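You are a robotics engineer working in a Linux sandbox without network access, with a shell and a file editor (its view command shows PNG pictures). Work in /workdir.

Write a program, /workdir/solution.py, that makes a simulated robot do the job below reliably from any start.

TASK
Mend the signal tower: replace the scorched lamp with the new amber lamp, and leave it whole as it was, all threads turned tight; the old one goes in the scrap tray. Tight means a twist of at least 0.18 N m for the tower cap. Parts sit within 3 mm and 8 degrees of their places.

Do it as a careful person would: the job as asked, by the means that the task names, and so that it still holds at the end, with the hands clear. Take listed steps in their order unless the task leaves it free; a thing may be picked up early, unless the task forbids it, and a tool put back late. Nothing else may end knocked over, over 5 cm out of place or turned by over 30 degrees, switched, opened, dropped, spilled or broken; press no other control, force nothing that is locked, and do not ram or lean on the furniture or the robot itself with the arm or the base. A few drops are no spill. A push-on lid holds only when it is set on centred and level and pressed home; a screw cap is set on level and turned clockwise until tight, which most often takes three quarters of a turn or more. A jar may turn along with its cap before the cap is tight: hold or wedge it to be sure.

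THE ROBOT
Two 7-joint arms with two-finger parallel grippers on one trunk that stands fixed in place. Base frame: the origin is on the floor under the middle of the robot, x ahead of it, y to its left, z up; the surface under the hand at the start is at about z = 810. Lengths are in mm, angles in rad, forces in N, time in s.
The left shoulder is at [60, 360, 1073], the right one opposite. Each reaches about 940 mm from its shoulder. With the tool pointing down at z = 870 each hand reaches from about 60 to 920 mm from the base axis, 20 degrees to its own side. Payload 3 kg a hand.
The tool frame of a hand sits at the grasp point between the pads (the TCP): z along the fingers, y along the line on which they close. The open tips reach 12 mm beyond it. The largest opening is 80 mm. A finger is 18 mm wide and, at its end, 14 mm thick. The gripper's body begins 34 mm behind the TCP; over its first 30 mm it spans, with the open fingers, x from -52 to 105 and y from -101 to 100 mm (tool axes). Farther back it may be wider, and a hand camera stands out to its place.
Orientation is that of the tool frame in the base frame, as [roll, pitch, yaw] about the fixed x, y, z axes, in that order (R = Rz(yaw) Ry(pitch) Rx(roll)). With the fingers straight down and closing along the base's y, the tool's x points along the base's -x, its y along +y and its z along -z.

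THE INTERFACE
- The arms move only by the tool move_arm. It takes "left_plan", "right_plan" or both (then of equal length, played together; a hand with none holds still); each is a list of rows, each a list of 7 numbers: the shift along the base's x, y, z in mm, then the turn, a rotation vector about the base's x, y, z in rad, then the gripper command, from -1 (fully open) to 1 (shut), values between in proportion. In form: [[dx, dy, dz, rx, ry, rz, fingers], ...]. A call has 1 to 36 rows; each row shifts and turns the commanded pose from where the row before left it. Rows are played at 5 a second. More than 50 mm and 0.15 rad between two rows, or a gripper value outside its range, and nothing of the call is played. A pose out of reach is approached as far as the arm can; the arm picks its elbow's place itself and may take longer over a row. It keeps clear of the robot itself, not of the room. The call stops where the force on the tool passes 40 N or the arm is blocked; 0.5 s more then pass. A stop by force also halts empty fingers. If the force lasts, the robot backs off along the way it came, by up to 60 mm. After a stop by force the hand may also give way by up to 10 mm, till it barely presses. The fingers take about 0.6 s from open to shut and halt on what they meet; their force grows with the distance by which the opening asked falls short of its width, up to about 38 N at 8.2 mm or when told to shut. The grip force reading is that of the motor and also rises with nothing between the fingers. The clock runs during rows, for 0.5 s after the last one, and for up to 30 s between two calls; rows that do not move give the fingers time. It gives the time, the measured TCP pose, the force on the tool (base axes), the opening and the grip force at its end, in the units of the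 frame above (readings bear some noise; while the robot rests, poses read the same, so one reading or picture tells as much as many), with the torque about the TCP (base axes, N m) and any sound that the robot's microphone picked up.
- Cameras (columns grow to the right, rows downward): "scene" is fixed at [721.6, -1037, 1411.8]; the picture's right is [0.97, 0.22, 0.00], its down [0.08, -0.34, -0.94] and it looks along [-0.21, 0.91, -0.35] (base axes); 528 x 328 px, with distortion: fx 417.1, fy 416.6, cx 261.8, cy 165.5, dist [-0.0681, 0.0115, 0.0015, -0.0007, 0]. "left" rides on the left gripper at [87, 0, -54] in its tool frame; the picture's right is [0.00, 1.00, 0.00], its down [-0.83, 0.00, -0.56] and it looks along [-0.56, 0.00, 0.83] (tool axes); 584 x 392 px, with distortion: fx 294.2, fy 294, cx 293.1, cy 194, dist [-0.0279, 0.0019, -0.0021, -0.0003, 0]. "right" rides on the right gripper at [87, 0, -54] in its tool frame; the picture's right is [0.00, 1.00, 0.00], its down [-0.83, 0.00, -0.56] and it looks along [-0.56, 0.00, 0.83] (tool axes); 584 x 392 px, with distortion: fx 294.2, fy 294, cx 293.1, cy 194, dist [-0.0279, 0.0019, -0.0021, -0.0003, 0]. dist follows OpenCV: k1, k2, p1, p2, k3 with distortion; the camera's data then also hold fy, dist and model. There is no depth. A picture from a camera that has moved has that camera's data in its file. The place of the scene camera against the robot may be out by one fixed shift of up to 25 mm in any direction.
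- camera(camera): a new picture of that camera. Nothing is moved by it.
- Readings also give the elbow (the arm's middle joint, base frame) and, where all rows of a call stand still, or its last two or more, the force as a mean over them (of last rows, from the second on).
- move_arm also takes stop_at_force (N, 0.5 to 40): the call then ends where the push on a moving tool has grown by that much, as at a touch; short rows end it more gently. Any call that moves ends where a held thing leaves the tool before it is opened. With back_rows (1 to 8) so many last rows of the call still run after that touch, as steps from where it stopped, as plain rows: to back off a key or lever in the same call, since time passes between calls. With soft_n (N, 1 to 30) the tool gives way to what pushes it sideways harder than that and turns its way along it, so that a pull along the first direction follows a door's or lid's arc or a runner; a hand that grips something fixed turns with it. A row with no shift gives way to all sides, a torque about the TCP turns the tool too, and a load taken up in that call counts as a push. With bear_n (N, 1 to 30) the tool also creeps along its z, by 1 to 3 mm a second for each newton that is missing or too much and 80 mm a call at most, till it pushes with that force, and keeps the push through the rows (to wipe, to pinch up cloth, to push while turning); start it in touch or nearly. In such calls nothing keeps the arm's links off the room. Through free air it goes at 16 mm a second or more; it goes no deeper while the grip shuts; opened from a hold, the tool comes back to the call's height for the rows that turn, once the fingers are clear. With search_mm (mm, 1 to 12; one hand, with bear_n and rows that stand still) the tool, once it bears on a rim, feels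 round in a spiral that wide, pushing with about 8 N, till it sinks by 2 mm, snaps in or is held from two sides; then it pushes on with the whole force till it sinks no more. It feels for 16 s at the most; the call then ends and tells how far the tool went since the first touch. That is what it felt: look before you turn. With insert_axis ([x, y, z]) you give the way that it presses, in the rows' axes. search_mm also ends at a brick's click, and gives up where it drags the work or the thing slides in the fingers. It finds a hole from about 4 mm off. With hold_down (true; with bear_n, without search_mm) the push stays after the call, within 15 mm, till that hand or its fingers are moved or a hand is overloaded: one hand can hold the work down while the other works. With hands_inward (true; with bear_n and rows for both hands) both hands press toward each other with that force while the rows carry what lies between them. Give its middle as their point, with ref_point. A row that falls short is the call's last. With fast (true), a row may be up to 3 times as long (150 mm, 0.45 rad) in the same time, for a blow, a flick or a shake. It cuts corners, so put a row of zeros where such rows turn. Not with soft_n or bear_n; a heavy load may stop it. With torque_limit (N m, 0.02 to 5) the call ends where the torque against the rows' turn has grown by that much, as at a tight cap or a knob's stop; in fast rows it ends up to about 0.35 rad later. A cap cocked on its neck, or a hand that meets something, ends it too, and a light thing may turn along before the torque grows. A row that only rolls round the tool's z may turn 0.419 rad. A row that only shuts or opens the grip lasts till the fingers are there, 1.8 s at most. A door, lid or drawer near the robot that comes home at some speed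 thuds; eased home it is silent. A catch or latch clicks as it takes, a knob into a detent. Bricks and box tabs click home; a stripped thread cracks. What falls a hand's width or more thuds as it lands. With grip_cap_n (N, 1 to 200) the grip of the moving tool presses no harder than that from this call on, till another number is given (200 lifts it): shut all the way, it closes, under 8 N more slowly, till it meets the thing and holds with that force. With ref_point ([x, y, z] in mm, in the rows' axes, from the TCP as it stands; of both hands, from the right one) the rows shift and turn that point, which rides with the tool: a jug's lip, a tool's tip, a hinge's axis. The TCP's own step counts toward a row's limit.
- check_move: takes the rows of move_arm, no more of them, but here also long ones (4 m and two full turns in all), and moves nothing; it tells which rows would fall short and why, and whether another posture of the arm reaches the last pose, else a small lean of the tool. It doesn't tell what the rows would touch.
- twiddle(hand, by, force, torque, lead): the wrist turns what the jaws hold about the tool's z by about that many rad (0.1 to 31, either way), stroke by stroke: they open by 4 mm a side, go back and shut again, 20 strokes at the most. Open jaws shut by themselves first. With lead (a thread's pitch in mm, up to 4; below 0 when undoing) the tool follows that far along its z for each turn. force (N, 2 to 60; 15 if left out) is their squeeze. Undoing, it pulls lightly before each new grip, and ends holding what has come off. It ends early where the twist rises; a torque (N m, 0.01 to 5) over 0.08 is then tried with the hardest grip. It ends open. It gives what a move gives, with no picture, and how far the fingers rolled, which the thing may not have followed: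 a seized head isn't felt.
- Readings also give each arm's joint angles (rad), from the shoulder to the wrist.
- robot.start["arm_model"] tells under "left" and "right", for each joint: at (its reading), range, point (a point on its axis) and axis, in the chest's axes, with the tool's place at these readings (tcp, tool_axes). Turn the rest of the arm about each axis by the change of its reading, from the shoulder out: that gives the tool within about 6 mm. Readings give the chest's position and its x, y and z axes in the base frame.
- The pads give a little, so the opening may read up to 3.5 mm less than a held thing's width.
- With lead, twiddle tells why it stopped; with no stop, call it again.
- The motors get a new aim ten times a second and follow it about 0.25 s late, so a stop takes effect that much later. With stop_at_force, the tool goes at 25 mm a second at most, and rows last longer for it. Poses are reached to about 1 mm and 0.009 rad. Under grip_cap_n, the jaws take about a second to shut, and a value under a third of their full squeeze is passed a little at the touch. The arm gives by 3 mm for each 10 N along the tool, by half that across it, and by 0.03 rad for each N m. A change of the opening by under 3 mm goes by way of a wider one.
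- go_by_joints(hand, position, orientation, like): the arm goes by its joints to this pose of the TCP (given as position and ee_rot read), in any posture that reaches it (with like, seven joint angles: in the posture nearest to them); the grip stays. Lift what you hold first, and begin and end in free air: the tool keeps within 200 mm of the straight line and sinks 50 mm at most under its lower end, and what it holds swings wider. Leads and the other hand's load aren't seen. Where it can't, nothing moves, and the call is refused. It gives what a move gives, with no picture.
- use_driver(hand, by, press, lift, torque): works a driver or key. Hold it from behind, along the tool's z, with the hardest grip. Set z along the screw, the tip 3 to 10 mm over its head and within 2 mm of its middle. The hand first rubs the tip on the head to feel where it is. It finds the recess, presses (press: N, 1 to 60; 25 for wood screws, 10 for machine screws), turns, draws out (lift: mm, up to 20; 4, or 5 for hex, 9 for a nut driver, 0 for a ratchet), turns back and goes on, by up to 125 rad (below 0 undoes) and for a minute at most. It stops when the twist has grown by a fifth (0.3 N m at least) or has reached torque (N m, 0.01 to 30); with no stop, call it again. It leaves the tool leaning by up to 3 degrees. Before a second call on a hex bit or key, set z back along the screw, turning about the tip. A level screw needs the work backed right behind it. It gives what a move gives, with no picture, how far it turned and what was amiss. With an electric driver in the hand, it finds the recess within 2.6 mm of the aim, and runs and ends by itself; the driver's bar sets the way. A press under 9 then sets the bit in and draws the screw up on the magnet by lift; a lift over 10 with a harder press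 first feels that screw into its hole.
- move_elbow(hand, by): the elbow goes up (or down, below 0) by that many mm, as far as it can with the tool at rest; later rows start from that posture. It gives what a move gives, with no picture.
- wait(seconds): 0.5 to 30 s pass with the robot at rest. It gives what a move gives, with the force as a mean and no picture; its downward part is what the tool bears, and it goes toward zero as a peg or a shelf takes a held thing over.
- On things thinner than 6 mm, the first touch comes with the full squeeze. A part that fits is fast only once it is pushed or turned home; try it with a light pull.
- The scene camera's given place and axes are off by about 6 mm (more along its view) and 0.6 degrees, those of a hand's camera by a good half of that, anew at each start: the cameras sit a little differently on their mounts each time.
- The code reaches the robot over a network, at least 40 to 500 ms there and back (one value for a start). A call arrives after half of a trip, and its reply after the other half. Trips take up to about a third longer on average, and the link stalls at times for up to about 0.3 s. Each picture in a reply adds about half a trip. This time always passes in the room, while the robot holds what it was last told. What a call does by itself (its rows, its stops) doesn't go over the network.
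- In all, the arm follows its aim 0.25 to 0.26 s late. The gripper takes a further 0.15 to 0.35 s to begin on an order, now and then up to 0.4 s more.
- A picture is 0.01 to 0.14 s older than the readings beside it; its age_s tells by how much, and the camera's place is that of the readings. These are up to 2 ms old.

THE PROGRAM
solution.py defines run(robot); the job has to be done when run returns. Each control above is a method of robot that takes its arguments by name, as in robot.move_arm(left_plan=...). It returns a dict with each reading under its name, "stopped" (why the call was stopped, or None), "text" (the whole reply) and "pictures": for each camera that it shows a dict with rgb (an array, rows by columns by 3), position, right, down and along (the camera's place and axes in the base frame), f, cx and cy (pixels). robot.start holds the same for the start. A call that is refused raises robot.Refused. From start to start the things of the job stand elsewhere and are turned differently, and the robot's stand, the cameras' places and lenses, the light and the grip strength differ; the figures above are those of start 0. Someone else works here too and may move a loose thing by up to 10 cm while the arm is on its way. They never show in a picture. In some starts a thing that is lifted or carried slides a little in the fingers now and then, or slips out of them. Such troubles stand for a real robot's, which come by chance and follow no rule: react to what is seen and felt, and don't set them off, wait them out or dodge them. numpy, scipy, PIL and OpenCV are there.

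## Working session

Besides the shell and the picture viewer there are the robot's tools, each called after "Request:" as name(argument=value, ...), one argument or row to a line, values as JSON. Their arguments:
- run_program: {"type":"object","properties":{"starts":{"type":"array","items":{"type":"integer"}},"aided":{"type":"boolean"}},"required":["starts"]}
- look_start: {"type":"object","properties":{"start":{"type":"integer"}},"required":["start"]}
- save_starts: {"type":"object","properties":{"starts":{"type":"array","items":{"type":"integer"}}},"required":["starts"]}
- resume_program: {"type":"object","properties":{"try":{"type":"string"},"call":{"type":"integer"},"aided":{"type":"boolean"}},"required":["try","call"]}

Start 0 reads:
t: 0.0
left_position: [556.9, 297.3, 1240.1]
left_ee_rot: [-3.142, 0.0, 3.142]
left_contact_force: [0.5, -0.2, 0.3]
left_moment: [-0.01, 0.0, 0.02]
left_width: 80.2
left_finger_force: 0.1
left_joint angles: [0.065, -0.187, 0.054, 1.845, 0.01, 1.482, 0.117]
left_elbow: [80.7, 353.5, 1397.0]
right_position: [513.4, -111.4, 1223.7]
right_ee_rot: [-3.141, 0.0, 3.141]
right_contact_force: [0.2, 0.1, -0.4]
right_moment: [-0.03, -0.01, -0.03]
right_width: 80.0
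right_finger_force: 0.0
right_joint angles: [0.405, -0.14, 0.089, 1.838, 0.012, 1.445, 0.492]
right_elbow: [89.7, -337.2, 1396.3]
chest position: [0.1, 0.1, 1073.0]
chest axes: [[1.0, -0.0002, 0.0], [0.0002, 1.0, 0.0], [0.0, 0.0, 1.0]]
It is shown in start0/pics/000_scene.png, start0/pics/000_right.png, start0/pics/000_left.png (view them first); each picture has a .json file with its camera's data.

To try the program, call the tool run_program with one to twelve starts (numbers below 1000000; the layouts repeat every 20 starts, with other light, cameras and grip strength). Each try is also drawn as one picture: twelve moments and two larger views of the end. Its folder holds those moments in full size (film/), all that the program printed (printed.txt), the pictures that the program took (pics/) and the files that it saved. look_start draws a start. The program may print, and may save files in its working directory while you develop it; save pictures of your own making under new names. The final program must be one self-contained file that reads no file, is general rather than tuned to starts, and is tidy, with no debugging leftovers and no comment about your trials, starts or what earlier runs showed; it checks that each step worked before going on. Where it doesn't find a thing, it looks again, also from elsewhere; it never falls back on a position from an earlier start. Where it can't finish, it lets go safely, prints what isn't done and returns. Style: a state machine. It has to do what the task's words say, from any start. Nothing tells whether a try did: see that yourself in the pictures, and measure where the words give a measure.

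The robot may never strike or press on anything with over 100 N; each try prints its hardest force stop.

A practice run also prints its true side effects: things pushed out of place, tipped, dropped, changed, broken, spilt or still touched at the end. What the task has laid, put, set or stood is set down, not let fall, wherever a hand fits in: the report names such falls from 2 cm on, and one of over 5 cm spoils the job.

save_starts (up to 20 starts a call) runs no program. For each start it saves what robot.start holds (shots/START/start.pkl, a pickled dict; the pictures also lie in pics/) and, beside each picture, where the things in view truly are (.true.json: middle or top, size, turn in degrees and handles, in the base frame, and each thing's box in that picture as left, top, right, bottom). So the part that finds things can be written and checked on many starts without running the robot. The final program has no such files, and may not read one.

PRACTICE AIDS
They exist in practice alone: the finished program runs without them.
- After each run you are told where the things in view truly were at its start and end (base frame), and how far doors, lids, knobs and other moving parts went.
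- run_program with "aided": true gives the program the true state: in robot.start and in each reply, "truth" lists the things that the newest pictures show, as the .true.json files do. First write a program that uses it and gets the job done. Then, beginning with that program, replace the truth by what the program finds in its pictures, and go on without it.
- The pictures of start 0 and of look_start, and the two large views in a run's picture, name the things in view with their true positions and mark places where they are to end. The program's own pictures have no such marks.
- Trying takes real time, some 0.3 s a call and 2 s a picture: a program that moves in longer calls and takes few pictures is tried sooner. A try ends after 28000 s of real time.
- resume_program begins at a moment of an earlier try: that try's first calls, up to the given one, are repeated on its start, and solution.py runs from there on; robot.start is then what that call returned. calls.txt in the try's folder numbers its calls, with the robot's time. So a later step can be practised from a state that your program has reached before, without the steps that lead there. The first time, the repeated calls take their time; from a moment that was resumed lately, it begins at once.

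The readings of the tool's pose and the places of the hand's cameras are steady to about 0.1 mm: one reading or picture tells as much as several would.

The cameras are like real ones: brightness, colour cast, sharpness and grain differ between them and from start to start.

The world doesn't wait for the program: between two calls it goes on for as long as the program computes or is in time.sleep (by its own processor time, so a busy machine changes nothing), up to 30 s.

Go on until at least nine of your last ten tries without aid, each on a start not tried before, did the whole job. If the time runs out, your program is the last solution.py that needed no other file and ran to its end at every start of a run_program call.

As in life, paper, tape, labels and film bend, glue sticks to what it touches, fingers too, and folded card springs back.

```bash
cd /workdir; ls -laR . | head -50; cat start0/pics/*.json; nproc; free -g; python3 -c "import cv2, numpy, scipy; print(cv2.__version__, numpy.__version__, scipy.__version__)"
```

```text
.:
total 16
drwxr-xr-x  4 agent agent 4096 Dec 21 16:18 .
drwxr-xr-x 22 root  root  4096 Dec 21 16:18 ..
drwxr-xr-x  2 agent agent 4096 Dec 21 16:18 pics
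drwxr-xr-x  3 agent agent 4096 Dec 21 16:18 start0

./pics:
total 8
drwxr-xr-x 2 agent agent 4096 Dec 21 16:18 .
drwxr-xr-x 4 agent agent 4096 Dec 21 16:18 ..

./start0:
total 12
drwxr-xr-x 3 agent agent 4096 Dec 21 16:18 .
drwxr-xr-x 4 agent agent 4096 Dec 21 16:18 ..
drwxr-xr-x 2 agent agent 4096 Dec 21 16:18 pics

./start0/pics:
total 836
drwxr-xr-x 2 agent agent   4096 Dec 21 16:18 .
drwxr-xr-x 3 agent agent   4096 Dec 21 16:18 ..
-rw-r--r-- 1 agent agent    275 Jan  1  1970 000_left.json
-rw-r--r-- 1 agent agent 284868 Jan  1  1970 000_left.png
-rw-r--r-- 1 agent agent    276 Jan  1  1970 000_right.json
-rw-r--r-- 1 agent agent 296377 Jan  1  1970 000_right.png
-rw-r--r-- 1 agent agent    275 Jan  1  1970 000_scene.json
-rw-r--r-- 1 agent agent 249731 Jan  1  1970 000_scene.png
{"position": [470.7, 297.8, 1293.2], "right": [-0.0001, 1.0, -0.0002], "down": [0.8276, 0.0002, 0.5613], "along": [0.5613, -0.0001, -0.8276], "f": 294.2, "cx": 293.1, "cy": 194.0, "fy": 294.0, "dist": [-0.0279, 0.0019, -0.0021, -0.0003, 0], "model": "radial", "age_s": 0.081}{"position": [426.7, -110.8, 1278.4], "right": [-0.0004, 1.0, -0.0004], "down": [0.8274, 0.0006, 0.5616], "along": [0.5616, -0.0001, -0.8274], "f": 294.2, "cx": 293.1, "cy": 194.0, "fy": 294.0, "dist": [-0.0279, 0.0019, -0.0021, -0.0003, 0], "model": "radial", "age_s": 0.082}{"position": [721.6, -1037.0, 1411.8], "right": [0.9748, 0.2233, 0.0], "down": [0.0787, -0.3435, -0.9358], "along": [-0.209, 0.9122, -0.3524], "f": 417.1, "cx": 261.8, "cy": 165.5, "fy": 416.6, "dist": [-0.0681, 0.0115, 0.0015, -0.0007, 0], "model": "radial", "age_s": 0.092}2
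               total        used        free      shared  buff/cache   available
Mem:               3           0           3           0           0           3
Swap:              0           0           0
4.12.0 2.3.5 1.16.1
```

View /workdir/start0/pics/000_scene.png

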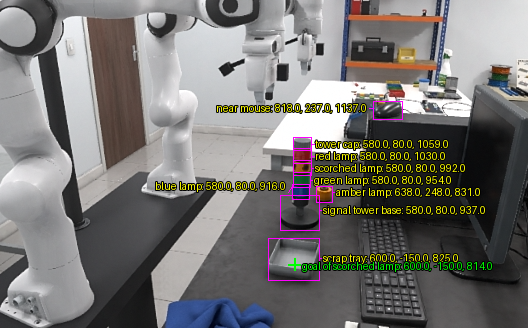

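View /workdir/start0/pics/000_right.png

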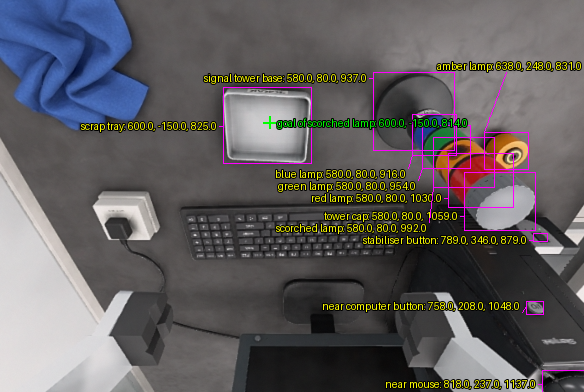

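View /workdir/start0/pics/000_left.png

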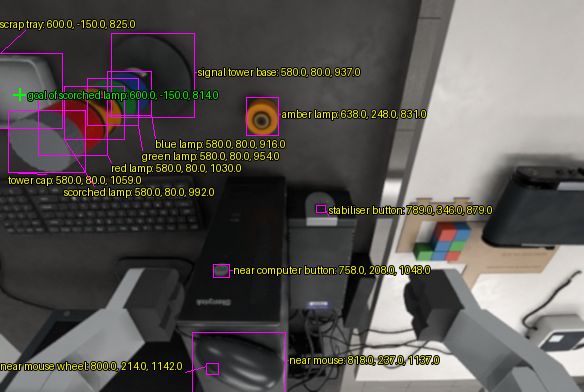

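Request:
save_starts(
  starts=[0,1,2,3,4,5,6,7,8,9,10,11,12,13,14,15,16,17,18,19],
)

```text
shots/0: start.pkl, pics/000_scene.true.json, pics/000_right.true.json, pics/000_left.true.json
shots/1: start.pkl, pics/000_scene.true.json, pics/000_right.true.json, pics/000_left.true.json
shots/2: start.pkl, pics/000_scene.true.json, pics/000_right.true.json, pics/000_left.true.json
shots/3: start.pkl, pics/000_scene.true.json, pics/000_right.true.json, pics/000_left.true.json
shots/4: start.pkl, pics/000_scene.true.json, pics/000_right.true.json, pics/000_left.true.json
shots/5: start.pkl, pics/000_scene.true.json, pics/000_right.true.json, pics/000_left.true.json
shots/6: start.pkl, pics/000_scene.true.json, pics/000_right.true.json, pics/000_left.true.json
shots/7: start.pkl, pics/000_scene.true.json, pics/000_right.true.json, pics/000_left.true.json
shots/8: start.pkl, pics/000_scene.true.json, pics/000_right.true.json, pics/000_left.true.json
shots/9: start.pkl, pics/000_scene.true.json, pics/000_right.true.json, pics/000_left.true.json
shots/10: start.pkl, pics/000_scene.true.json, pics/000_right.true.json, pics/000_left.true.json
shots/11: start.pkl, pics/000_scene.true.json, pics/000_right.true.json, pics/000_left.true.json
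shots/12: start.pkl, pics/000_scene.true.json, pics/000_right.true.json, pics/000_left.true.json
shots/13: start.pkl, pics/000_scene.true.json, pics/000_right.true.json, pics/000_left.true.json
shots/14: start.pkl, pics/000_scene.true.json, pics/000_right.true.json, pics/000_left.true.json
shots/15: start.pkl, pics/000_scene.true.json, pics/000_right.true.json, pics/000_left.true.json
shots/16: start.pkl, pics/000_scene.true.json, pics/000_right.true.json, pics/000_left.true.json
shots/17: start.pkl, pics/000_scene.true.json, pics/000_right.true.json, pics/000_left.true.json
shots/18: start.pkl, pics/000_scene.true.json, pics/000_right.true.json, pics/000_left.true.json
shots/19: start.pkl, pics/000_scene.true.json, pics/000_right.true.json, pics/000_left.true.json
```

```bash
cd /workdir; ls -la shots/0 shots/0/pics; cat shots/0/pics/000_scene.true.json; echo; python3 -c "
import pickle
d=pickle.load(open('shots/0/start.pkl','rb'))
for k,v in d.items():
    if k=='pictures':
        for c,p in v.items():
            print(c,{a:(b if a!='rgb' else b.shape) for a,b in p.items()})
    else: print(k,v)
"
```

```text
shots/0:
total 1868
drwxr-xr-x  3 agent agent    4096 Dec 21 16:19 .
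drwxr-xr-x 22 agent agent    4096 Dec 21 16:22 ..
drwxr-xr-x  2 agent agent    4096 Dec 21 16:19 pics
-rw-r--r--  1 agent agent 1898073 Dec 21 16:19 start.pkl

shots/0/pics:
total 812
drwxr-xr-x 2 agent agent   4096 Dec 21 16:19 .
drwxr-xr-x 3 agent agent   4096 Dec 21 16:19 ..
-rw-r--r-- 1 agent agent    275 Jan  1  1970 000_left.json
-rw-r--r-- 1 agent agent 269682 Jan  1  1970 000_left.png
-rw-r--r-- 1 agent agent   2284 Jan  1  1970 000_left.true.json
-rw-r--r-- 1 agent agent    276 Jan  1  1970 000_right.json
-rw-r--r-- 1 agent agent 285415 Jan  1  1970 000_right.png
-rw-r--r-- 1 agent agent   2267 Jan  1  1970 000_right.true.json
-rw-r--r-- 1 agent agent    275 Jan  1  1970 000_scene.json
-rw-r--r-- 1 agent agent 239859 Jan  1  1970 000_scene.png
-rw-r--r-- 1 agent agent   2211 Jan  1  1970 000_scene.true.json
{"time_s": 0.0, "things": [{"name": "blue lamp", "centre": [580.0, 80.0, 916.0], "size": [50.0, 50.0, 43.0], "yaw": -90.0, "tilt": 0, "foot_top_z": [895.0, 938.0], "box": [292, 184, 309, 199]}, {"name": "green lamp", "centre": [580.0, 80.0, 954.0], "size": [50.0, 50.0, 43.0], "yaw": -90.0, "tilt": 0, "foot_top_z": [933.0, 976.0], "box": [293, 172, 310, 187]}, {"name": "amber lamp", "centre": [638.0, 248.0, 831.0], "size": [50.0, 50.0, 43.0], "yaw": -41.0, "tilt": 0, "foot_top_z": [810.0, 853.0], "box": [316, 186, 332, 202]}, {"name": "red lamp", "centre": [580.0, 80.0, 1030.0], "size": [50.0, 50.0, 43.0], "yaw": -90.0, "tilt": 0, "foot_top_z": [1009.0, 1052.0], "box": [293, 148, 311, 163]}, {"name": "tower cap", "centre": [580.0, 80.0, 1059.0], "size": [50.0, 50.0, 24.0], "yaw": -90.0, "tilt": 0, "foot_top_z": [1047.0, 1071.0], "box": [293, 137, 311, 150]}, {"name": "scorched lamp", "centre": [580.0, 80.0, 992.0], "size": [50.0, 50.0, 43.0], "yaw": -90.0, "tilt":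 0, "foot_top_z": [971.0, 1014.0], "box": [293, 160, 311, 175]}, {"name": "scrap tray", "top": [600.0, -150.0, 814.0], "size": [120.0, 100.0], "yaw": -93.0}, {"name": "near mouse wheel", "centre": [800.0, 214.0, 1142.0], "moves": "turns", "axis": [0.79, -0.62, 0.0], "pivot": [800.0, 214.0, 1142.0], "now": 0.0, "shut_open": [0.0, 360.0]}, {"name": "near mouse", "centre": [818.0, 237.0, 1137.0], "size": [110.0, 61.0, 39.0], "yaw": -128.0, "tilt": 0, "foot_top_z": [1118.0, 1156.0], "box": [373, 101, 402, 119]}, {"name": "near computer button", "centre": [758.0, 208.0, 1048.0], "handles": [[756.0, 208.0, 1048.0]], "moves": "slides", "axis": [1.0, 0.0, 0.0], "now": -0.0, "shut_open": [0.0, 2.0]}, {"name": "scrap tray", "centre": [600.0, -150.0, 825.0], "size": [130.0, 110.0, 30.0], "yaw": -93.0, "tilt": 0, "foot_top_z": [810.0, 840.0], "box": [268, 238, 319, 280]}, {"name": "stabiliser button", "centre": [789.0, 346.0, 879.0], "handles": [[788.0, 346.0, 879.0]], "moves": "slides", "axis": [1.0, 0.0, 0.0], "now": -0.0, "shut_open": [0.0, 2.0]}, {"name": "signal tower base", "centre": [580.0, 80.0, 937.0], "size": [120.0, 120.0, 253.0], "yaw": -90.0, "tilt": 0, "foot_top_z": [810.0, 1063.0], "box": [280, 195, 319, 230]}]}
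stopped None
text t: 0.0
left_position: [556.9, 297.3, 1240.1]
left_ee_rot: [-3.142, 0.0, 3.142]
left_contact_force: [0.5, -0.2, 0.3]
left_moment: [-0.01, 0.0, 0.02]
left_width: 80.2
left_finger_force: 0.1
left_joint angles: [0.065, -0.187, 0.054, 1.845, 0.01, 1.482, 0.117]
left_elbow: [80.7, 353.5, 1397.0]
right_position: [513.4, -111.4, 1223.7]
right_ee_rot: [-3.141, 0.0, 3.141]
right_contact_force: [0.2, 0.1, -0.4]
right_moment: [-0.03, -0.01, -0.03]
right_width: 80.0
right_finger_force: 0.0
right_joint angles: [0.405, -0.14, 0.089, 1.838, 0.012, 1.445, 0.492]
right_elbow: [89.7, -337.2, 1396.3]
chest position: [0.1, 0.1, 1073.0]
chest axes: [[1.0, -0.0002, 0.0], [0.0002, 1.0, 0.0], [0.0, 0.0, 1.0]]
t 0.0
left_position [556.9, 297.3, 1240.1]
left_ee_rot [-3.142, 0.0, 3.142]
left_contact_force [0.5, -0.2, 0.3]
left_moment [-0.01, 0.0, 0.02]
left_width 80.2
left_finger_force 0.1
left_joint angles [0.065, -0.187, 0.054, 1.845, 0.01, 1.482, 0.117]
left_elbow [80.7, 353.5, 1397.0]
right_position [513.4, -111.4, 1223.7]
right_ee_rot [-3.141, 0.0, 3.141]
right_contact_force [0.2, 0.1, -0.4]
right_moment [-0.03, -0.01, -0.03]
right_width 80.0
right_finger_force 0.0
right_joint angles [0.405, -0.14, 0.089, 1.838, 0.012, 1.445, 0.492]
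right_elbow [89.7, -337.2, 1396.3]
chest position [0.1, 0.1, 1073.0]
chest axes [[1.0, -0.0002, 0.0], [0.0002, 1.0, 0.0], [0.0, 0.0, 1.0]]
scene {'position': array([  721.6, -1037. ,  1411.8]), 'right': array([0.9748, 0.2233, 0.    ]), 'down': array([ 0.0787, -0.3435, -0.9358]), 'along': array([-0.209 ,  0.9122, -0.3524]), 'f': 417.1, 'cx': 261.8, 'cy': 165.5, 'fy': 416.6, 'dist': array([-0.0681,  0.0115,  0.0015, -0.0007,  0.    ]), 'model': 'radial', 'age_s': 0.092, 'rgb': (328, 528, 3)}
right {'position': array([ 426.7, -110.8, 1278.4]), 'right': array([-4.e-04,  1.e+00, -4.e-04]), 'down': array([8.274e-01, 6.000e-04, 5.616e-01]), 'along': array([ 5.616e-01, -1.000e-04, -8.274e-01]), 'f': 294.2, 'cx': 293.1, 'cy': 194.0, 'fy': 294.0, 'dist': array([-0.0279,  0.0019, -0.0021, -0.0003,  0.    ]), 'model': 'radial', 'age_s': 0.082, 'rgb': (392, 584, 3)}
left {'position': array([ 470.7,  297.8, 1293.2]), 'right': array([-1.e-04,  1.e+00, -2.e-04]), 'down': array([8.276e-01, 2.000e-04, 5.613e-01]), 'along': array([ 5.613e-01, -1.000e-04, -8.276e-01]), 'f': 294.2, 'cx': 293.1, 'cy': 194.0, 'fy': 294.0, 'dist': array([-0.0279,  0.0019, -0.0021, -0.0003,  0.    ]), 'model': 'radial', 'age_s': 0.081, 'rgb': (392, 584, 3)}
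arm_model {'left': {'at': [0.0644, -0.18588, 0.05428, 1.84464, 0.01012, 1.48266, 0.11659], 'range': [[-2.86234, 2.86234], [-1.72788, 1.72788], [-2.86234, 2.86234], [0.10472, 3.03687], [-2.86234, 2.86234], [-0.57596, 3.12414], [-3.64774, 2.07694]], 'point': [[60.0, 360.0, 0.0], [60.0, 360.0, 0.0], [1.7, 363.8, 310.6], [82.2, 354.1, 325.8], [469.2, 307.8, 374.1], [469.2, 307.8, 374.1], [556.6, 297.5, 267.1]], 'axis': [[0.0, 0.0, -1.0], [0.0644, 0.9979, 0.0], [0.1845, -0.0119, -0.9828], [0.1175, 0.993, 0.01], [-0.9893, 0.1162, 0.0882], [0.1167, 0.9932, 0.0], [0.0001, 0.0, 1.0]], 'slides': [False, False, False, False, False, False, False], 'tcp': [556.6, 297.5, 167.1], 'tool_axes': [[-1.0, 0.0003, 0.0001], [0.0003, 1.0, 0.0], [-0.0001, 0.0, -1.0]]}, 'right': {'at': [0.40457, -0.1405, 0.08971, 1.83696, 0.01274, 1.44443, 0.49201], 'range': [[-2.86234, 2.86234], [-1.72788, 1.72788], [-2.86234, 2.86234], [0.10472, 3.03687], [-2.86234, 2.86234], [-0.57596, 3.12414], [-3.64774, 2.07694]], 'point': [[60.0, -360.0, 0.0], [60.0, -360.0, 0.0], [19.3, -377.4, 312.9], [91.2, -338.6, 324.4], [435.7, -152.8, 357.8], [435.7, -152.8, 357.8], [513.2, -111.3, 250.9]], 'axis': [[0.0, 0.0, 1.0], [-0.3937, 0.9192, 0.0], [-0.1287, -0.0551, 0.9902], [-0.4737, 0.8806, -0.0125], [0.8744, 0.4686, -0.126], [-0.4723, 0.8814, 0.0001], [0.0001, 0.0001, -1.0]], 'slides': [False, False, False, False, False, False, False], 'tcp': [513.2, -111.2, 150.9], 'tool_axes': [[-1.0, 0.0001, -0.0001], [0.0001, 1.0, 0.0001], [0.0001, 0.0001, -1.0]]}}
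```

```bash
cd /workdir; mkdir -p dev; cat > dev/summ.py <<'E'
import json,pickle,glob
for s in range(20):
    T={}
    seen={}
    for c in ['scene','left','right']:
        for t in json.load(open(f'shots/{s}/pics/000_{c}.true.json'))['things']:
            if 'top' in t: T[t['name']+'_top']=t; continue
            T[t['name']]=t; seen.setdefault(t['name'],[]).append(c[0])
    d=pickle.load(open(f'shots/{s}/start.pkl','rb'))
    print('==',s,d['left_position'],d['right_position'],d['chest position'], d['scene']['position'] if 'scene' in d else d['pictures']['scene']['position'])
    for n,t in sorted(T.items(),key=lambda kv:(('lamp' not in kv[0] and 'tower' not in kv[0] and 'tray' not in kv[0]),kv[1].get('centre',[0,0,0])[2])):
        print('   ',n,t.get('centre',t.get('top')),t.get('size'),t.get('yaw'),t.get('foot_top_z'),''.join(seen.get(n,[])))
E
python3 dev/summ.py
```

```text
== 0 [556.9, 297.3, 1240.1] [513.4, -111.4, 1223.7] [0.1, 0.1, 1073.0] [  721.6 -1037.   1411.8]
    scrap tray_top [600.0, -150.0, 814.0] [120.0, 100.0] -93.0 None 
    scrap tray [600.0, -150.0, 825.0] [130.0, 110.0, 30.0] -93.0 [810.0, 840.0] slr
    amber lamp [638.0, 248.0, 831.0] [50.0, 50.0, 43.0] -41.0 [810.0, 853.0] slr
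    blue lamp [580.0, 80.0, 916.0] [50.0, 50.0, 43.0] -90.0 [895.0, 938.0] slr
    signal tower base [580.0, 80.0, 937.0] [120.0, 120.0, 253.0] -90.0 [810.0, 1063.0] slr
    green lamp [580.0, 80.0, 954.0] [50.0, 50.0, 43.0] -90.0 [933.0, 976.0] slr
    scorched lamp [580.0, 80.0, 992.0] [50.0, 50.0, 43.0] -90.0 [971.0, 1014.0] slr
    red lamp [580.0, 80.0, 1030.0] [50.0, 50.0, 43.0] -90.0 [1009.0, 1052.0] slr
    tower cap [580.0, 80.0, 1059.0] [50.0, 50.0, 24.0] -90.0 [1047.0, 1071.0] slr
    stabiliser button [789.0, 346.0, 879.0] None None None slr
    near computer button [758.0, 208.0, 1048.0] None None None slr
    near mouse [818.0, 237.0, 1137.0] [110.0, 61.0, 39.0] -128.0 [1118.0, 1156.0] slr
    near mouse wheel [800.0, 214.0, 1142.0] None None None slr
== 1 [594.0, 210.5, 1289.3] [622.3, -295.8, 1258.4] [-0.1, -0.0, 1073.0] [ 971.7 -684.1 1379.1]
    scrap tray_top [750.0, -200.0, 814.0] [120.0, 100.0] -93.0 None 
    amber lamp [790.0, 134.0, 831.0] [50.0, 50.0, 43.0] -175.0 [810.0, 853.0] slr
    blue lamp [730.0, 30.0, 916.0] [50.0, 50.0, 43.0] -90.0 [895.0, 938.0] slr
    green lamp [730.0, 30.0, 954.0] [50.0, 50.0, 43.0] -90.0 [933.0, 976.0] slr
    scorched lamp [730.0, 30.0, 992.0] [50.0, 50.0, 43.0] -90.0 [971.0, 1014.0] slr
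    red lamp [730.0, 30.0, 1030.0] [50.0, 50.0, 43.0] -90.0 [1009.0, 1052.0] slr
    tower cap [730.0, 30.0, 1059.0] [50.0, 50.0, 24.0] -90.0 [1047.0, 1071.0] slr
    near computer button [908.0, 158.0, 1048.0] None None None slr
    near mouse [968.0, 187.0, 1137.0] [110.0, 61.0, 39.0] -128.0 [1118.0, 1156.0] slr
    near mouse wheel [950.0, 164.0, 1142.0] None None None slr
== 2 [476.7, 210.2, 1233.8] [594.9, -256.7, 1319.4] [0.2, -0.0, 1073.2] [ 288.6 -734.7 1199.7]
    scrap tray_top [750.0, -200.0, 814.0] [120.0, 100.0] -93.0 None 
    amber lamp [599.0, 160.0, 831.0] [50.0, 50.0, 43.0] 78.0 [810.0, 853.0] slr
    blue lamp [730.0, 30.0, 916.0] [50.0, 50.0, 43.0] -90.0 [895.0, 938.0] slr
    green lamp [730.0, 30.0, 954.0] [50.0, 50.0, 43.0] -90.0 [933.0, 976.0] slr
    scorched lamp [730.0, 30.0, 992.0] [50.0, 50.0, 43.0] -90.0 [971.0, 1014.0] slr
    red lamp [730.0, 30.0, 1030.0] [50.0, 50.0, 43.0] -90.0 [1009.0, 1052.0] slr
    tower cap [730.0, 30.0, 1059.0] [50.0, 50.0, 24.0] -90.0 [1047.0, 1071.0] slr
== 3 [534.0, 351.8, 1296.8] [471.9, -111.6, 1227.6] [-0.1, 0.0, 1073.0] [  81.6  681.9 1377.5]
    scrap tray_top [650.0, -100.0, 814.0] [120.0, 100.0] -93.0 None 
    scrap tray [650.0, -100.0, 825.0] [130.0, 110.0, 30.0] -93.0 [810.0, 840.0] slr
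    amber lamp [539.0, 103.0, 831.0] [50.0, 50.0, 43.0] -102.0 [810.0, 853.0] slr
    blue lamp [630.0, 130.0, 916.0] [50.0, 50.0, 43.0] -90.0 [895.0, 938.0] slr
    green lamp [630.0, 130.0, 954.0] [50.0, 50.0, 43.0] -90.0 [933.0, 976.0] slr
    scorched lamp [630.0, 130.0, 992.0] [50.0, 50.0, 43.0] -90.0 [971.0, 1014.0] slr
    red lamp [630.0, 130.0, 1030.0] [50.0, 50.0, 43.0] -90.0 [1009.0, 1052.0] slr
    tower cap [630.0, 130.0, 1059.0] [50.0, 50.0, 24.0] -90.0 [1047.0, 1071.0] slr
    near computer button [808.0, 258.0, 1048.0] None None None slr
    near mouse [868.0, 287.0, 1137.0] [110.0, 61.0, 39.0] -128.0 [1118.0, 1156.0] slr
    near mouse wheel [850.0, 264.0, 1142.0] None None None slr
== 4 [631.3, 158.9, 1220.1] [473.5, -268.4, 1266.9] [-0.1, -0.0, 1073.0] [  35.8 -622.7 1233.1]
    scrap tray_top [700.0, -250.0, 814.0] [120.0, 100.0] -93.0 None 
    amber lamp [716.0, 70.0, 831.0] [50.0, 50.0, 43.0] 153.0 [810.0, 853.0] slr
    blue lamp [680.0, -20.0, 916.0] [50.0, 50.0, 43.0] -90.0 [895.0, 938.0] slr
    signal tower base [680.0, -20.0, 937.0] [120.0, 120.0, 253.0] -90.0 [810.0, 1063.0] slr
    green lamp [680.0, -20.0, 954.0] [50.0, 50.0, 43.0] -90.0 [933.0, 976.0] slr
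    scorched lamp [680.0, -20.0, 992.0] [50.0, 50.0, 43.0] -90.0 [971.0, 1014.0] slr
    red lamp [680.0, -20.0, 1030.0] [50.0, 50.0, 43.0] -90.0 [1009.0, 1052.0] slr
    tower cap [680.0, -20.0, 1059.0] [50.0, 50.0, 24.0] -90.0 [1047.0, 1071.0] slr
    stabiliser button [889.0, 246.0, 879.0] None None None slr
    near computer button [858.0, 108.0, 1048.0] None None None slr
    near mouse [918.0, 137.0, 1137.0] [110.0, 61.0, 39.0] -128.0 [1118.0, 1156.0] slr
== 5 [445.6, 191.7, 1325.1] [630.4, -249.5, 1240.1] [-0.0, 0.2, 1072.9] [ 213.6 -708.1 1207.1]
    scrap tray_top [650.0, -150.0, 814.0] [120.0, 100.0] -93.0 None 
    scrap tray [650.0, -150.0, 825.0] [130.0, 110.0, 30.0] -93.0 [810.0, 840.0] slr
    amber lamp [724.0, 109.0, 831.0] [50.0, 50.0, 43.0] -74.0 [810.0, 853.0] slr
    blue lamp [630.0, 80.0, 916.0] [50.0, 50.0, 43.0] -90.0 [895.0, 938.0] slr
    green lamp [630.0, 80.0, 954.0] [50.0, 50.0, 43.0] -90.0 [933.0, 976.0] slr
    scorched lamp [630.0, 80.0, 992.0] [50.0, 50.0, 43.0] -90.0 [971.0, 1014.0] slr
    red lamp [630.0, 80.0, 1030.0] [50.0, 50.0, 43.0] -90.0 [1009.0, 1052.0] slr
    tower cap [630.0, 80.0, 1059.0] [50.0, 50.0, 24.0] -90.0 [1047.0, 1071.0] slr
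    near mouse wheel [850.0, 214.0, 1142.0] None None None slr
== 6 [536.5, 296.3, 1284.6] [489.4, -247.6, 1246.6] [-0.0, -0.1, 1073.0] [ 374.2  729.6 1347.4]
    scrap tray_top [750.0, -200.0, 814.0] [120.0, 100.0] -93.0 None 
    amber lamp [807.0, 89.0, 831.0] [50.0, 50.0, 43.0] 66.0 [810.0, 853.0] slr
    blue lamp [730.0, 30.0, 916.0] [50.0, 50.0, 43.0] -90.0 [895.0, 938.0] slr
    green lamp [730.0, 30.0, 954.0] [50.0, 50.0, 43.0] -90.0 [933.0, 976.0] slr
    scorched lamp [730.0, 30.0, 992.0] [50.0, 50.0, 43.0] -90.0 [971.0, 1014.0] slr
    red lamp [730.0, 30.0, 1030.0] [50.0, 50.0, 43.0] -90.0 [1009.0, 1052.0] slr
    tower cap [730.0, 30.0, 1059.0] [50.0, 50.0, 24.0] -90.0 [1047.0, 1071.0] slr
== 7 [438.2, 304.0, 1254.9] [506.9, -148.9, 1240.6] [0.0, 0.0, 1073.2] [ 554.1 -740.  1265.6]
    scrap tray_top [650.0, -150.0, 814.0] [120.0, 100.0] -93.0 None 
    scrap tray [650.0, -150.0, 825.0] [130.0, 110.0, 30.0] -93.0 [810.0, 840.0] slr
    amber lamp [541.0, 262.0, 831.0] [50.0, 50.0, 43.0] 45.0 [810.0, 853.0] slr
    blue lamp [630.0, 80.0, 916.0] [50.0, 50.0, 43.0] -90.0 [895.0, 938.0] slr
    green lamp [630.0, 80.0, 954.0] [50.0, 50.0, 43.0] -90.0 [933.0, 976.0] slr
    scorched lamp [630.0, 80.0, 992.0] [50.0, 50.0, 43.0] -90.0 [971.0, 1014.0] slr
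    red lamp [630.0, 80.0, 1030.0] [50.0, 50.0, 43.0] -90.0 [1009.0, 1052.0] slr
    tower cap [630.0, 80.0, 1059.0] [50.0, 50.0, 24.0] -90.0 [1047.0, 1071.0] slr
    near computer button [808.0, 208.0, 1048.0] None None None slr
== 8 [580.2, 275.1, 1289.5] [593.5, -321.4, 1308.5] [0.2, -0.2, 1073.1] [  212.3 -1145.3  1242.4]
    scrap tray_top [650.0, -250.0, 814.0] [120.0, 100.0] -93.0 None 
    amber lamp [661.0, 159.0, 831.0] [50.0, 50.0, 43.0] 48.0 [810.0, 853.0] slr
    blue lamp [630.0, -20.0, 916.0] [50.0, 50.0, 43.0] -90.0 [895.0, 938.0] slr
    green lamp [630.0, -20.0, 954.0] [50.0, 50.0, 43.0] -90.0 [933.0, 976.0] slr
    scorched lamp [630.0, -20.0, 992.0] [50.0, 50.0, 43.0] -90.0 [971.0, 1014.0] slr
    red lamp [630.0, -20.0, 1030.0] [50.0, 50.0, 43.0] -90.0 [1009.0, 1052.0] slr
    tower cap [630.0, -20.0, 1059.0] [50.0, 50.0, 24.0] -90.0 [1047.0, 1071.0] slr
    near computer button [808.0, 108.0, 1048.0] None None None slr
    near mouse [868.0, 137.0, 1137.0] [110.0, 61.0, 39.0] -128.0 [1118.0, 1156.0] slr
== 9 [548.8, 200.2, 1284.0] [529.9, -195.7, 1313.1] [-0.0, -0.0, 1072.8] [ 753.4  674.  1345.8]
    scrap tray_top [650.0, -250.0, 814.0] [120.0, 100.0] -93.0 None 
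    amber lamp [679.0, 155.0, 831.0] [50.0, 50.0, 43.0] -125.0 [810.0, 853.0] slr
    blue lamp [630.0, -20.0, 916.0] [50.0, 50.0, 43.0] -90.0 [895.0, 938.0] slr
    green lamp [630.0, -20.0, 954.0] [50.0, 50.0, 43.0] -90.0 [933.0, 976.0] slr
    scorched lamp [630.0, -20.0, 992.0] [50.0, 50.0, 43.0] -90.0 [971.0, 1014.0] slr
    red lamp [630.0, -20.0, 1030.0] [50.0, 50.0, 43.0] -90.0 [1009.0, 1052.0] slr
    tower cap [630.0, -20.0, 1059.0] [50.0, 50.0, 24.0] -90.0 [1047.0, 1071.0] slr
    near computer button [808.0, 108.0, 1048.0] None None None slr
    near mouse [868.0, 137.0, 1137.0] [110.0, 61.0, 39.0] -128.0 [1118.0, 1156.0] slr
    near mouse wheel [850.0, 114.0, 1142.0] None None None slr
== 10 [465.7, 135.9, 1328.5] [486.6, -334.8, 1299.7] [0.1, -0.0, 1073.0] [ 591.7 -892.8 1268.7]
    scrap tray_top [650.0, -300.0, 814.0] [120.0, 100.0] -93.0 None 
    amber lamp [569.0, 139.0, 831.0] [50.0, 50.0, 43.0] -132.0 [810.0, 853.0] slr
    blue lamp [630.0, -70.0, 916.0] [50.0, 50.0, 43.0] -90.0 [895.0, 938.0] slr
    green lamp [630.0, -70.0, 954.0] [50.0, 50.0, 43.0] -90.0 [933.0, 976.0] slr
    scorched lamp [630.0, -70.0, 992.0] [50.0, 50.0, 43.0] -90.0 [971.0, 1014.0] slr
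    red lamp [630.0, -70.0, 1030.0] [50.0, 50.0, 43.0] -90.0 [1009.0, 1052.0] slr
    tower cap [630.0, -70.0, 1059.0] [50.0, 50.0, 24.0] -90.0 [1047.0, 1071.0] slr
    near computer button [808.0, 58.0, 1048.0] None None None slr
    near mouse wheel [850.0, 64.0, 1142.0] None None None slr
== 11 [593.2, 205.7, 1267.1] [499.6, -243.7, 1241.5] [0.1, -0.1, 1073.0] [ 942.3  592.6 1349.6]
    scrap tray_top [650.0, -250.0, 814.0] [120.0, 100.0] -93.0 None 
    scrap tray [650.0, -250.0, 825.0] [130.0, 110.0, 30.0] -93.0 [810.0, 840.0] slr
    amber lamp [611.0, 80.0, 831.0] [50.0, 50.0, 43.0] -126.0 [810.0, 853.0] slr
    blue lamp [630.0, -20.0, 916.0] [50.0, 50.0, 43.0] -90.0 [895.0, 938.0] slr
    green lamp [630.0, -20.0, 954.0] [50.0, 50.0, 43.0] -90.0 [933.0, 976.0] slr
    scorched lamp [630.0, -20.0, 992.0] [50.0, 50.0, 43.0] -90.0 [971.0, 1014.0] slr
    red lamp [630.0, -20.0, 1030.0] [50.0, 50.0, 43.0] -90.0 [1009.0, 1052.0] slr
    tower cap [630.0, -20.0, 1059.0] [50.0, 50.0, 24.0] -90.0 [1047.0, 1071.0] slr
    near computer button [808.0, 108.0, 1048.0] None None None slr
    near mouse [868.0, 137.0, 1137.0] [110.0, 61.0, 39.0] -128.0 [1118.0, 1156.0] slr
    near mouse wheel [850.0, 114.0, 1142.0] None None None slr
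== 12 [544.8, 200.9, 1278.8] [479.6, -261.4, 1273.4] [0.1, 0.1, 1073.2] [ 136.3 -628.  1277.4]
    scrap tray_top [700.0, -200.0, 814.0] [120.0, 100.0] -93.0 None 
    amber lamp [746.0, -41.0, 831.0] [50.0, 50.0, 43.0] -139.0 [810.0, 853.0] slr
    blue lamp [680.0, 30.0, 916.0] [50.0, 50.0, 43.0] -90.0 [895.0, 938.0] slr
    green lamp [680.0, 30.0, 954.0] [50.0, 50.0, 43.0] -90.0 [933.0, 976.0] slr
    scorched lamp [680.0, 30.0, 992.0] [50.0, 50.0, 43.0] -90.0 [971.0, 1014.0] slr
    red lamp [680.0, 30.0, 1030.0] [50.0, 50.0, 43.0] -90.0 [1009.0, 1052.0] slr
    tower cap [680.0, 30.0, 1059.0] [50.0, 50.0, 24.0] -90.0 [1047.0, 1071.0] slr
    near computer button [858.0, 158.0, 1048.0] None None None slr
    near mouse [918.0, 187.0, 1137.0] [110.0, 61.0, 39.0] -128.0 [1118.0, 1156.0] slr
    near mouse wheel [900.0, 164.0, 1142.0] None None None slr
== 13 [522.4, 390.2, 1260.5] [479.2, -75.3, 1306.9] [0.0, -0.0, 1073.0] [ 831.3  830.7 1285.5]
    scrap tray_top [600.0, -100.0, 814.0] [120.0, 100.0] -93.0 None 
    amber lamp [628.0, 329.0, 831.0] [50.0, 50.0, 43.0] 91.0 [810.0, 853.0] slr
    blue lamp [580.0, 130.0, 916.0] [50.0, 50.0, 43.0] -90.0 [895.0, 938.0] slr
    green lamp [580.0, 130.0, 954.0] [50.0, 50.0, 43.0] -90.0 [933.0, 976.0] slr
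    scorched lamp [580.0, 130.0, 992.0] [50.0, 50.0, 43.0] -90.0 [971.0, 1014.0] slr
    red lamp [580.0, 130.0, 1030.0] [50.0, 50.0, 43.0] -90.0 [1009.0, 1052.0] slr
    tower cap [580.0, 130.0, 1059.0] [50.0, 50.0, 24.0] -90.0 [1047.0, 1071.0] slr
    near computer button [758.0, 258.0, 1048.0] None None None slr
    near mouse [818.0, 287.0, 1137.0] [110.0, 61.0, 39.0] -128.0 [1118.0, 1156.0] slr
    near mouse wheel [800.0, 264.0, 1142.0] None None None slr
== 14 [557.3, 402.7, 1309.1] [480.0, -69.8, 1317.6] [0.1, -0.2, 1072.9] [ 914.7 -565.9 1268.4]
    scrap tray_top [600.0, -100.0, 814.0] [120.0, 100.0] -93.0 None 
    amber lamp [530.0, 46.0, 831.0] [50.0, 50.0, 43.0] 17.0 [810.0, 853.0] slr
    blue lamp [580.0, 130.0, 916.0] [50.0, 50.0, 43.0] -90.0 [895.0, 938.0] slr
    green lamp [580.0, 130.0, 954.0] [50.0, 50.0, 43.0] -90.0 [933.0, 976.0] slr
    scorched lamp [580.0, 130.0, 992.0] [50.0, 50.0, 43.0] -90.0 [971.0, 1014.0] slr
    red lamp [580.0, 130.0, 1030.0] [50.0, 50.0, 43.0] -90.0 [1009.0, 1052.0] slr
    tower cap [580.0, 130.0, 1059.0] [50.0, 50.0, 24.0] -90.0 [1047.0, 1071.0] slr
    near computer button [758.0, 258.0, 1048.0] None None None slr
    near mouse [818.0, 287.0, 1137.0] [110.0, 61.0, 39.0] -128.0 [1118.0, 1156.0] slr
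    near mouse wheel [800.0, 264.0, 1142.0] None None None slr
== 15 [579.1, 224.7, 1268.3] [459.6, -236.4, 1304.1] [0.1, -0.1, 1072.9] [ 435.1 -799.4 1249.3]
    scrap tray_top [550.0, -200.0, 814.0] [120.0, 100.0] -93.0 None 
    amber lamp [479.0, 111.0, 831.0] [50.0, 50.0, 43.0] 22.0 [810.0, 853.0] slr
    blue lamp [530.0, 30.0, 916.0] [50.0, 50.0, 43.0] -90.0 [895.0, 938.0] slr
    green lamp [530.0, 30.0, 954.0] [50.0, 50.0, 43.0] -90.0 [933.0, 976.0] slr
    scorched lamp [530.0, 30.0, 992.0] [50.0, 50.0, 43.0] -90.0 [971.0, 1014.0] slr
    red lamp [530.0, 30.0, 1030.0] [50.0, 50.0, 43.0] -90.0 [1009.0, 1052.0] slr
    tower cap [530.0, 30.0, 1059.0] [50.0, 50.0, 24.0] -90.0 [1047.0, 1071.0] slr
    stabiliser button [739.0, 296.0, 879.0] None None None slr
    near computer button [708.0, 158.0, 1048.0] None None None slr
    near mouse [768.0, 187.0, 1137.0] [110.0, 61.0, 39.0] -128.0 [1118.0, 1156.0] slr
    near mouse wheel [750.0, 164.0, 1142.0] None None None slr
== 16 [480.2, 277.2, 1287.1] [497.3, -147.0, 1275.2] [-0.0, -0.1, 1072.9] [ 203.7 -965.7 1489.9]
    scrap tray_top [700.0, -150.0, 814.0] [120.0, 100.0] -93.0 None 
    amber lamp [633.0, 211.0, 831.0] [50.0, 50.0, 43.0] 100.0 [810.0, 853.0] slr
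    blue lamp [680.0, 80.0, 916.0] [50.0, 50.0, 43.0] -90.0 [895.0, 938.0] slr
    green lamp [680.0, 80.0, 954.0] [50.0, 50.0, 43.0] -90.0 [933.0, 976.0] slr
    scorched lamp [680.0, 80.0, 992.0] [50.0, 50.0, 43.0] -90.0 [971.0, 1014.0] slr
    red lamp [680.0, 80.0, 1030.0] [50.0, 50.0, 43.0] -90.0 [1009.0, 1052.0] slr
    tower cap [680.0, 80.0, 1059.0] [50.0, 50.0, 24.0] -90.0 [1047.0, 1071.0] slr
    near mouse wheel [900.0, 214.0, 1142.0] None None None slr
== 17 [538.5, 301.3, 1284.4] [589.4, -211.4, 1317.0] [-0.1, 0.0, 1073.0] [  54.6 -565.6 1292.4]
    scrap tray_top [650.0, -150.0, 814.0] [120.0, 100.0] -93.0 None 
    amber lamp [512.0, 185.0, 831.0] [50.0, 50.0, 43.0] -108.0 [810.0, 853.0] slr
    blue lamp [630.0, 80.0, 916.0] [50.0, 50.0, 43.0] -90.0 [895.0, 938.0] slr
    green lamp [630.0, 80.0, 954.0] [50.0, 50.0, 43.0] -90.0 [933.0, 976.0] slr
    scorched lamp [630.0, 80.0, 992.0] [50.0, 50.0, 43.0] -90.0 [971.0, 1014.0] slr
    red lamp [630.0, 80.0, 1030.0] [50.0, 50.0, 43.0] -90.0 [1009.0, 1052.0] slr
    tower cap [630.0, 80.0, 1059.0] [50.0, 50.0, 24.0] -90.0 [1047.0, 1071.0] slr
    near computer button [808.0, 208.0, 1048.0] None None None slr
    near mouse [868.0, 237.0, 1137.0] [110.0, 61.0, 39.0] -128.0 [1118.0, 1156.0] slr
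    near mouse wheel [850.0, 214.0, 1142.0] None None None slr
== 18 [503.2, 149.4, 1324.4] [565.7, -216.9, 1306.0] [0.1, -0.1, 1073.1] [  77.4 -699.7 1272.8]
    scrap tray_top [650.0, -250.0, 814.0] [120.0, 100.0] -93.0 None 
    amber lamp [523.0, 92.0, 831.0] [50.0, 50.0, 43.0] -129.0 [810.0, 853.0] slr
    blue lamp [630.0, -20.0, 916.0] [50.0, 50.0, 43.0] -90.0 [895.0, 938.0] slr
    green lamp [630.0, -20.0, 954.0] [50.0, 50.0, 43.0] -90.0 [933.0, 976.0] slr
    scorched lamp [630.0, -20.0, 992.0] [50.0, 50.0, 43.0] -90.0 [971.0, 1014.0] slr
    red lamp [630.0, -20.0, 1030.0] [50.0, 50.0, 43.0] -90.0 [1009.0, 1052.0] slr
    tower cap [630.0, -20.0, 1059.0] [50.0, 50.0, 24.0] -90.0 [1047.0, 1071.0] slr
    near computer button [808.0, 108.0, 1048.0] None None None slr
    near mouse [868.0, 137.0, 1137.0] [110.0, 61.0, 39.0] -128.0 [1118.0, 1156.0] slr
    near mouse wheel [850.0, 114.0, 1142.0] None None None slr
== 19 [550.4, 204.2, 1283.3] [548.8, -301.1, 1313.9] [0.1, -0.0, 1072.8] [   8.4 -584.1 1368.7]
    scrap tray_top [700.0, -300.0, 814.0] [120.0, 100.0] -93.0 None 
    amber lamp [709.0, 50.0, 831.0] [50.0, 50.0, 43.0] 38.0 [810.0, 853.0] slr
    blue lamp [680.0, -70.0, 916.0] [50.0, 50.0, 43.0] -90.0 [895.0, 938.0] slr
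    green lamp [680.0, -70.0, 954.0] [50.0, 50.0, 43.0] -90.0 [933.0, 976.0] slr
    scorched lamp [680.0, -70.0, 992.0] [50.0, 50.0, 43.0] -90.0 [971.0, 1014.0] slr
    red lamp [680.0, -70.0, 1030.0] [50.0, 50.0, 43.0] -90.0 [1009.0, 1052.0] slr
    tower cap [680.0, -70.0, 1059.0] [50.0, 50.0, 24.0] -90.0 [1047.0, 1071.0] slr
    near computer button [858.0, 58.0, 1048.0] None None None slr
    near mouse [918.0, 87.0, 1137.0] [110.0, 61.0, 39.0] -128.0 [1118.0, 1156.0] slr
    near mouse wheel [900.0, 64.0, 1142.0] None None None slr
```

```bash
cd /workdir; python3 -c "
from PIL import Image
for c in ['scene','left','right']:
  for h in range(2):
    ims=[Image.open(f'shots/{s}/pics/000_{c}.png') for s in range(h*10,h*10+10)]
    print([i.size for i in ims])
    W,H=584,392
    M=Image.new('RGB',(W*3,H*4))
    for i,im in enumerate(ims): M.paste(im,((i%3)*W,(i//3)*H))
    M.save(f'dev/m_{c}{h}.png')
"
```

```text
[(528, 328), (528, 328), (528, 328), (528, 328), (528, 328), (528, 328), (528, 328), (528, 328), (528, 328), (528, 328)]
[(528, 328), (528, 328), (528, 328), (528, 328), (528, 328), (528, 328), (528, 328), (528, 328), (528, 328), (528, 328)]
[(584, 392), (584, 392), (584, 392), (584, 392), (584, 392), (584, 392), (584, 392), (584, 392), (584, 392), (584, 392)]
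[(584, 392), (584, 392), (584, 392), (584, 392), (584, 392), (584, 392), (584, 392), (584, 392), (584, 392), (584, 392)]
[(584, 392), (584, 392), (584, 392), (584, 392), (584, 392), (584, 392), (584, 392), (584, 392), (584, 392), (584, 392)]
[(584, 392), (584, 392), (584, 392), (584, 392), (584, 392), (584, 392), (584, 392), (584, 392), (584, 392), (584, 392)]
```

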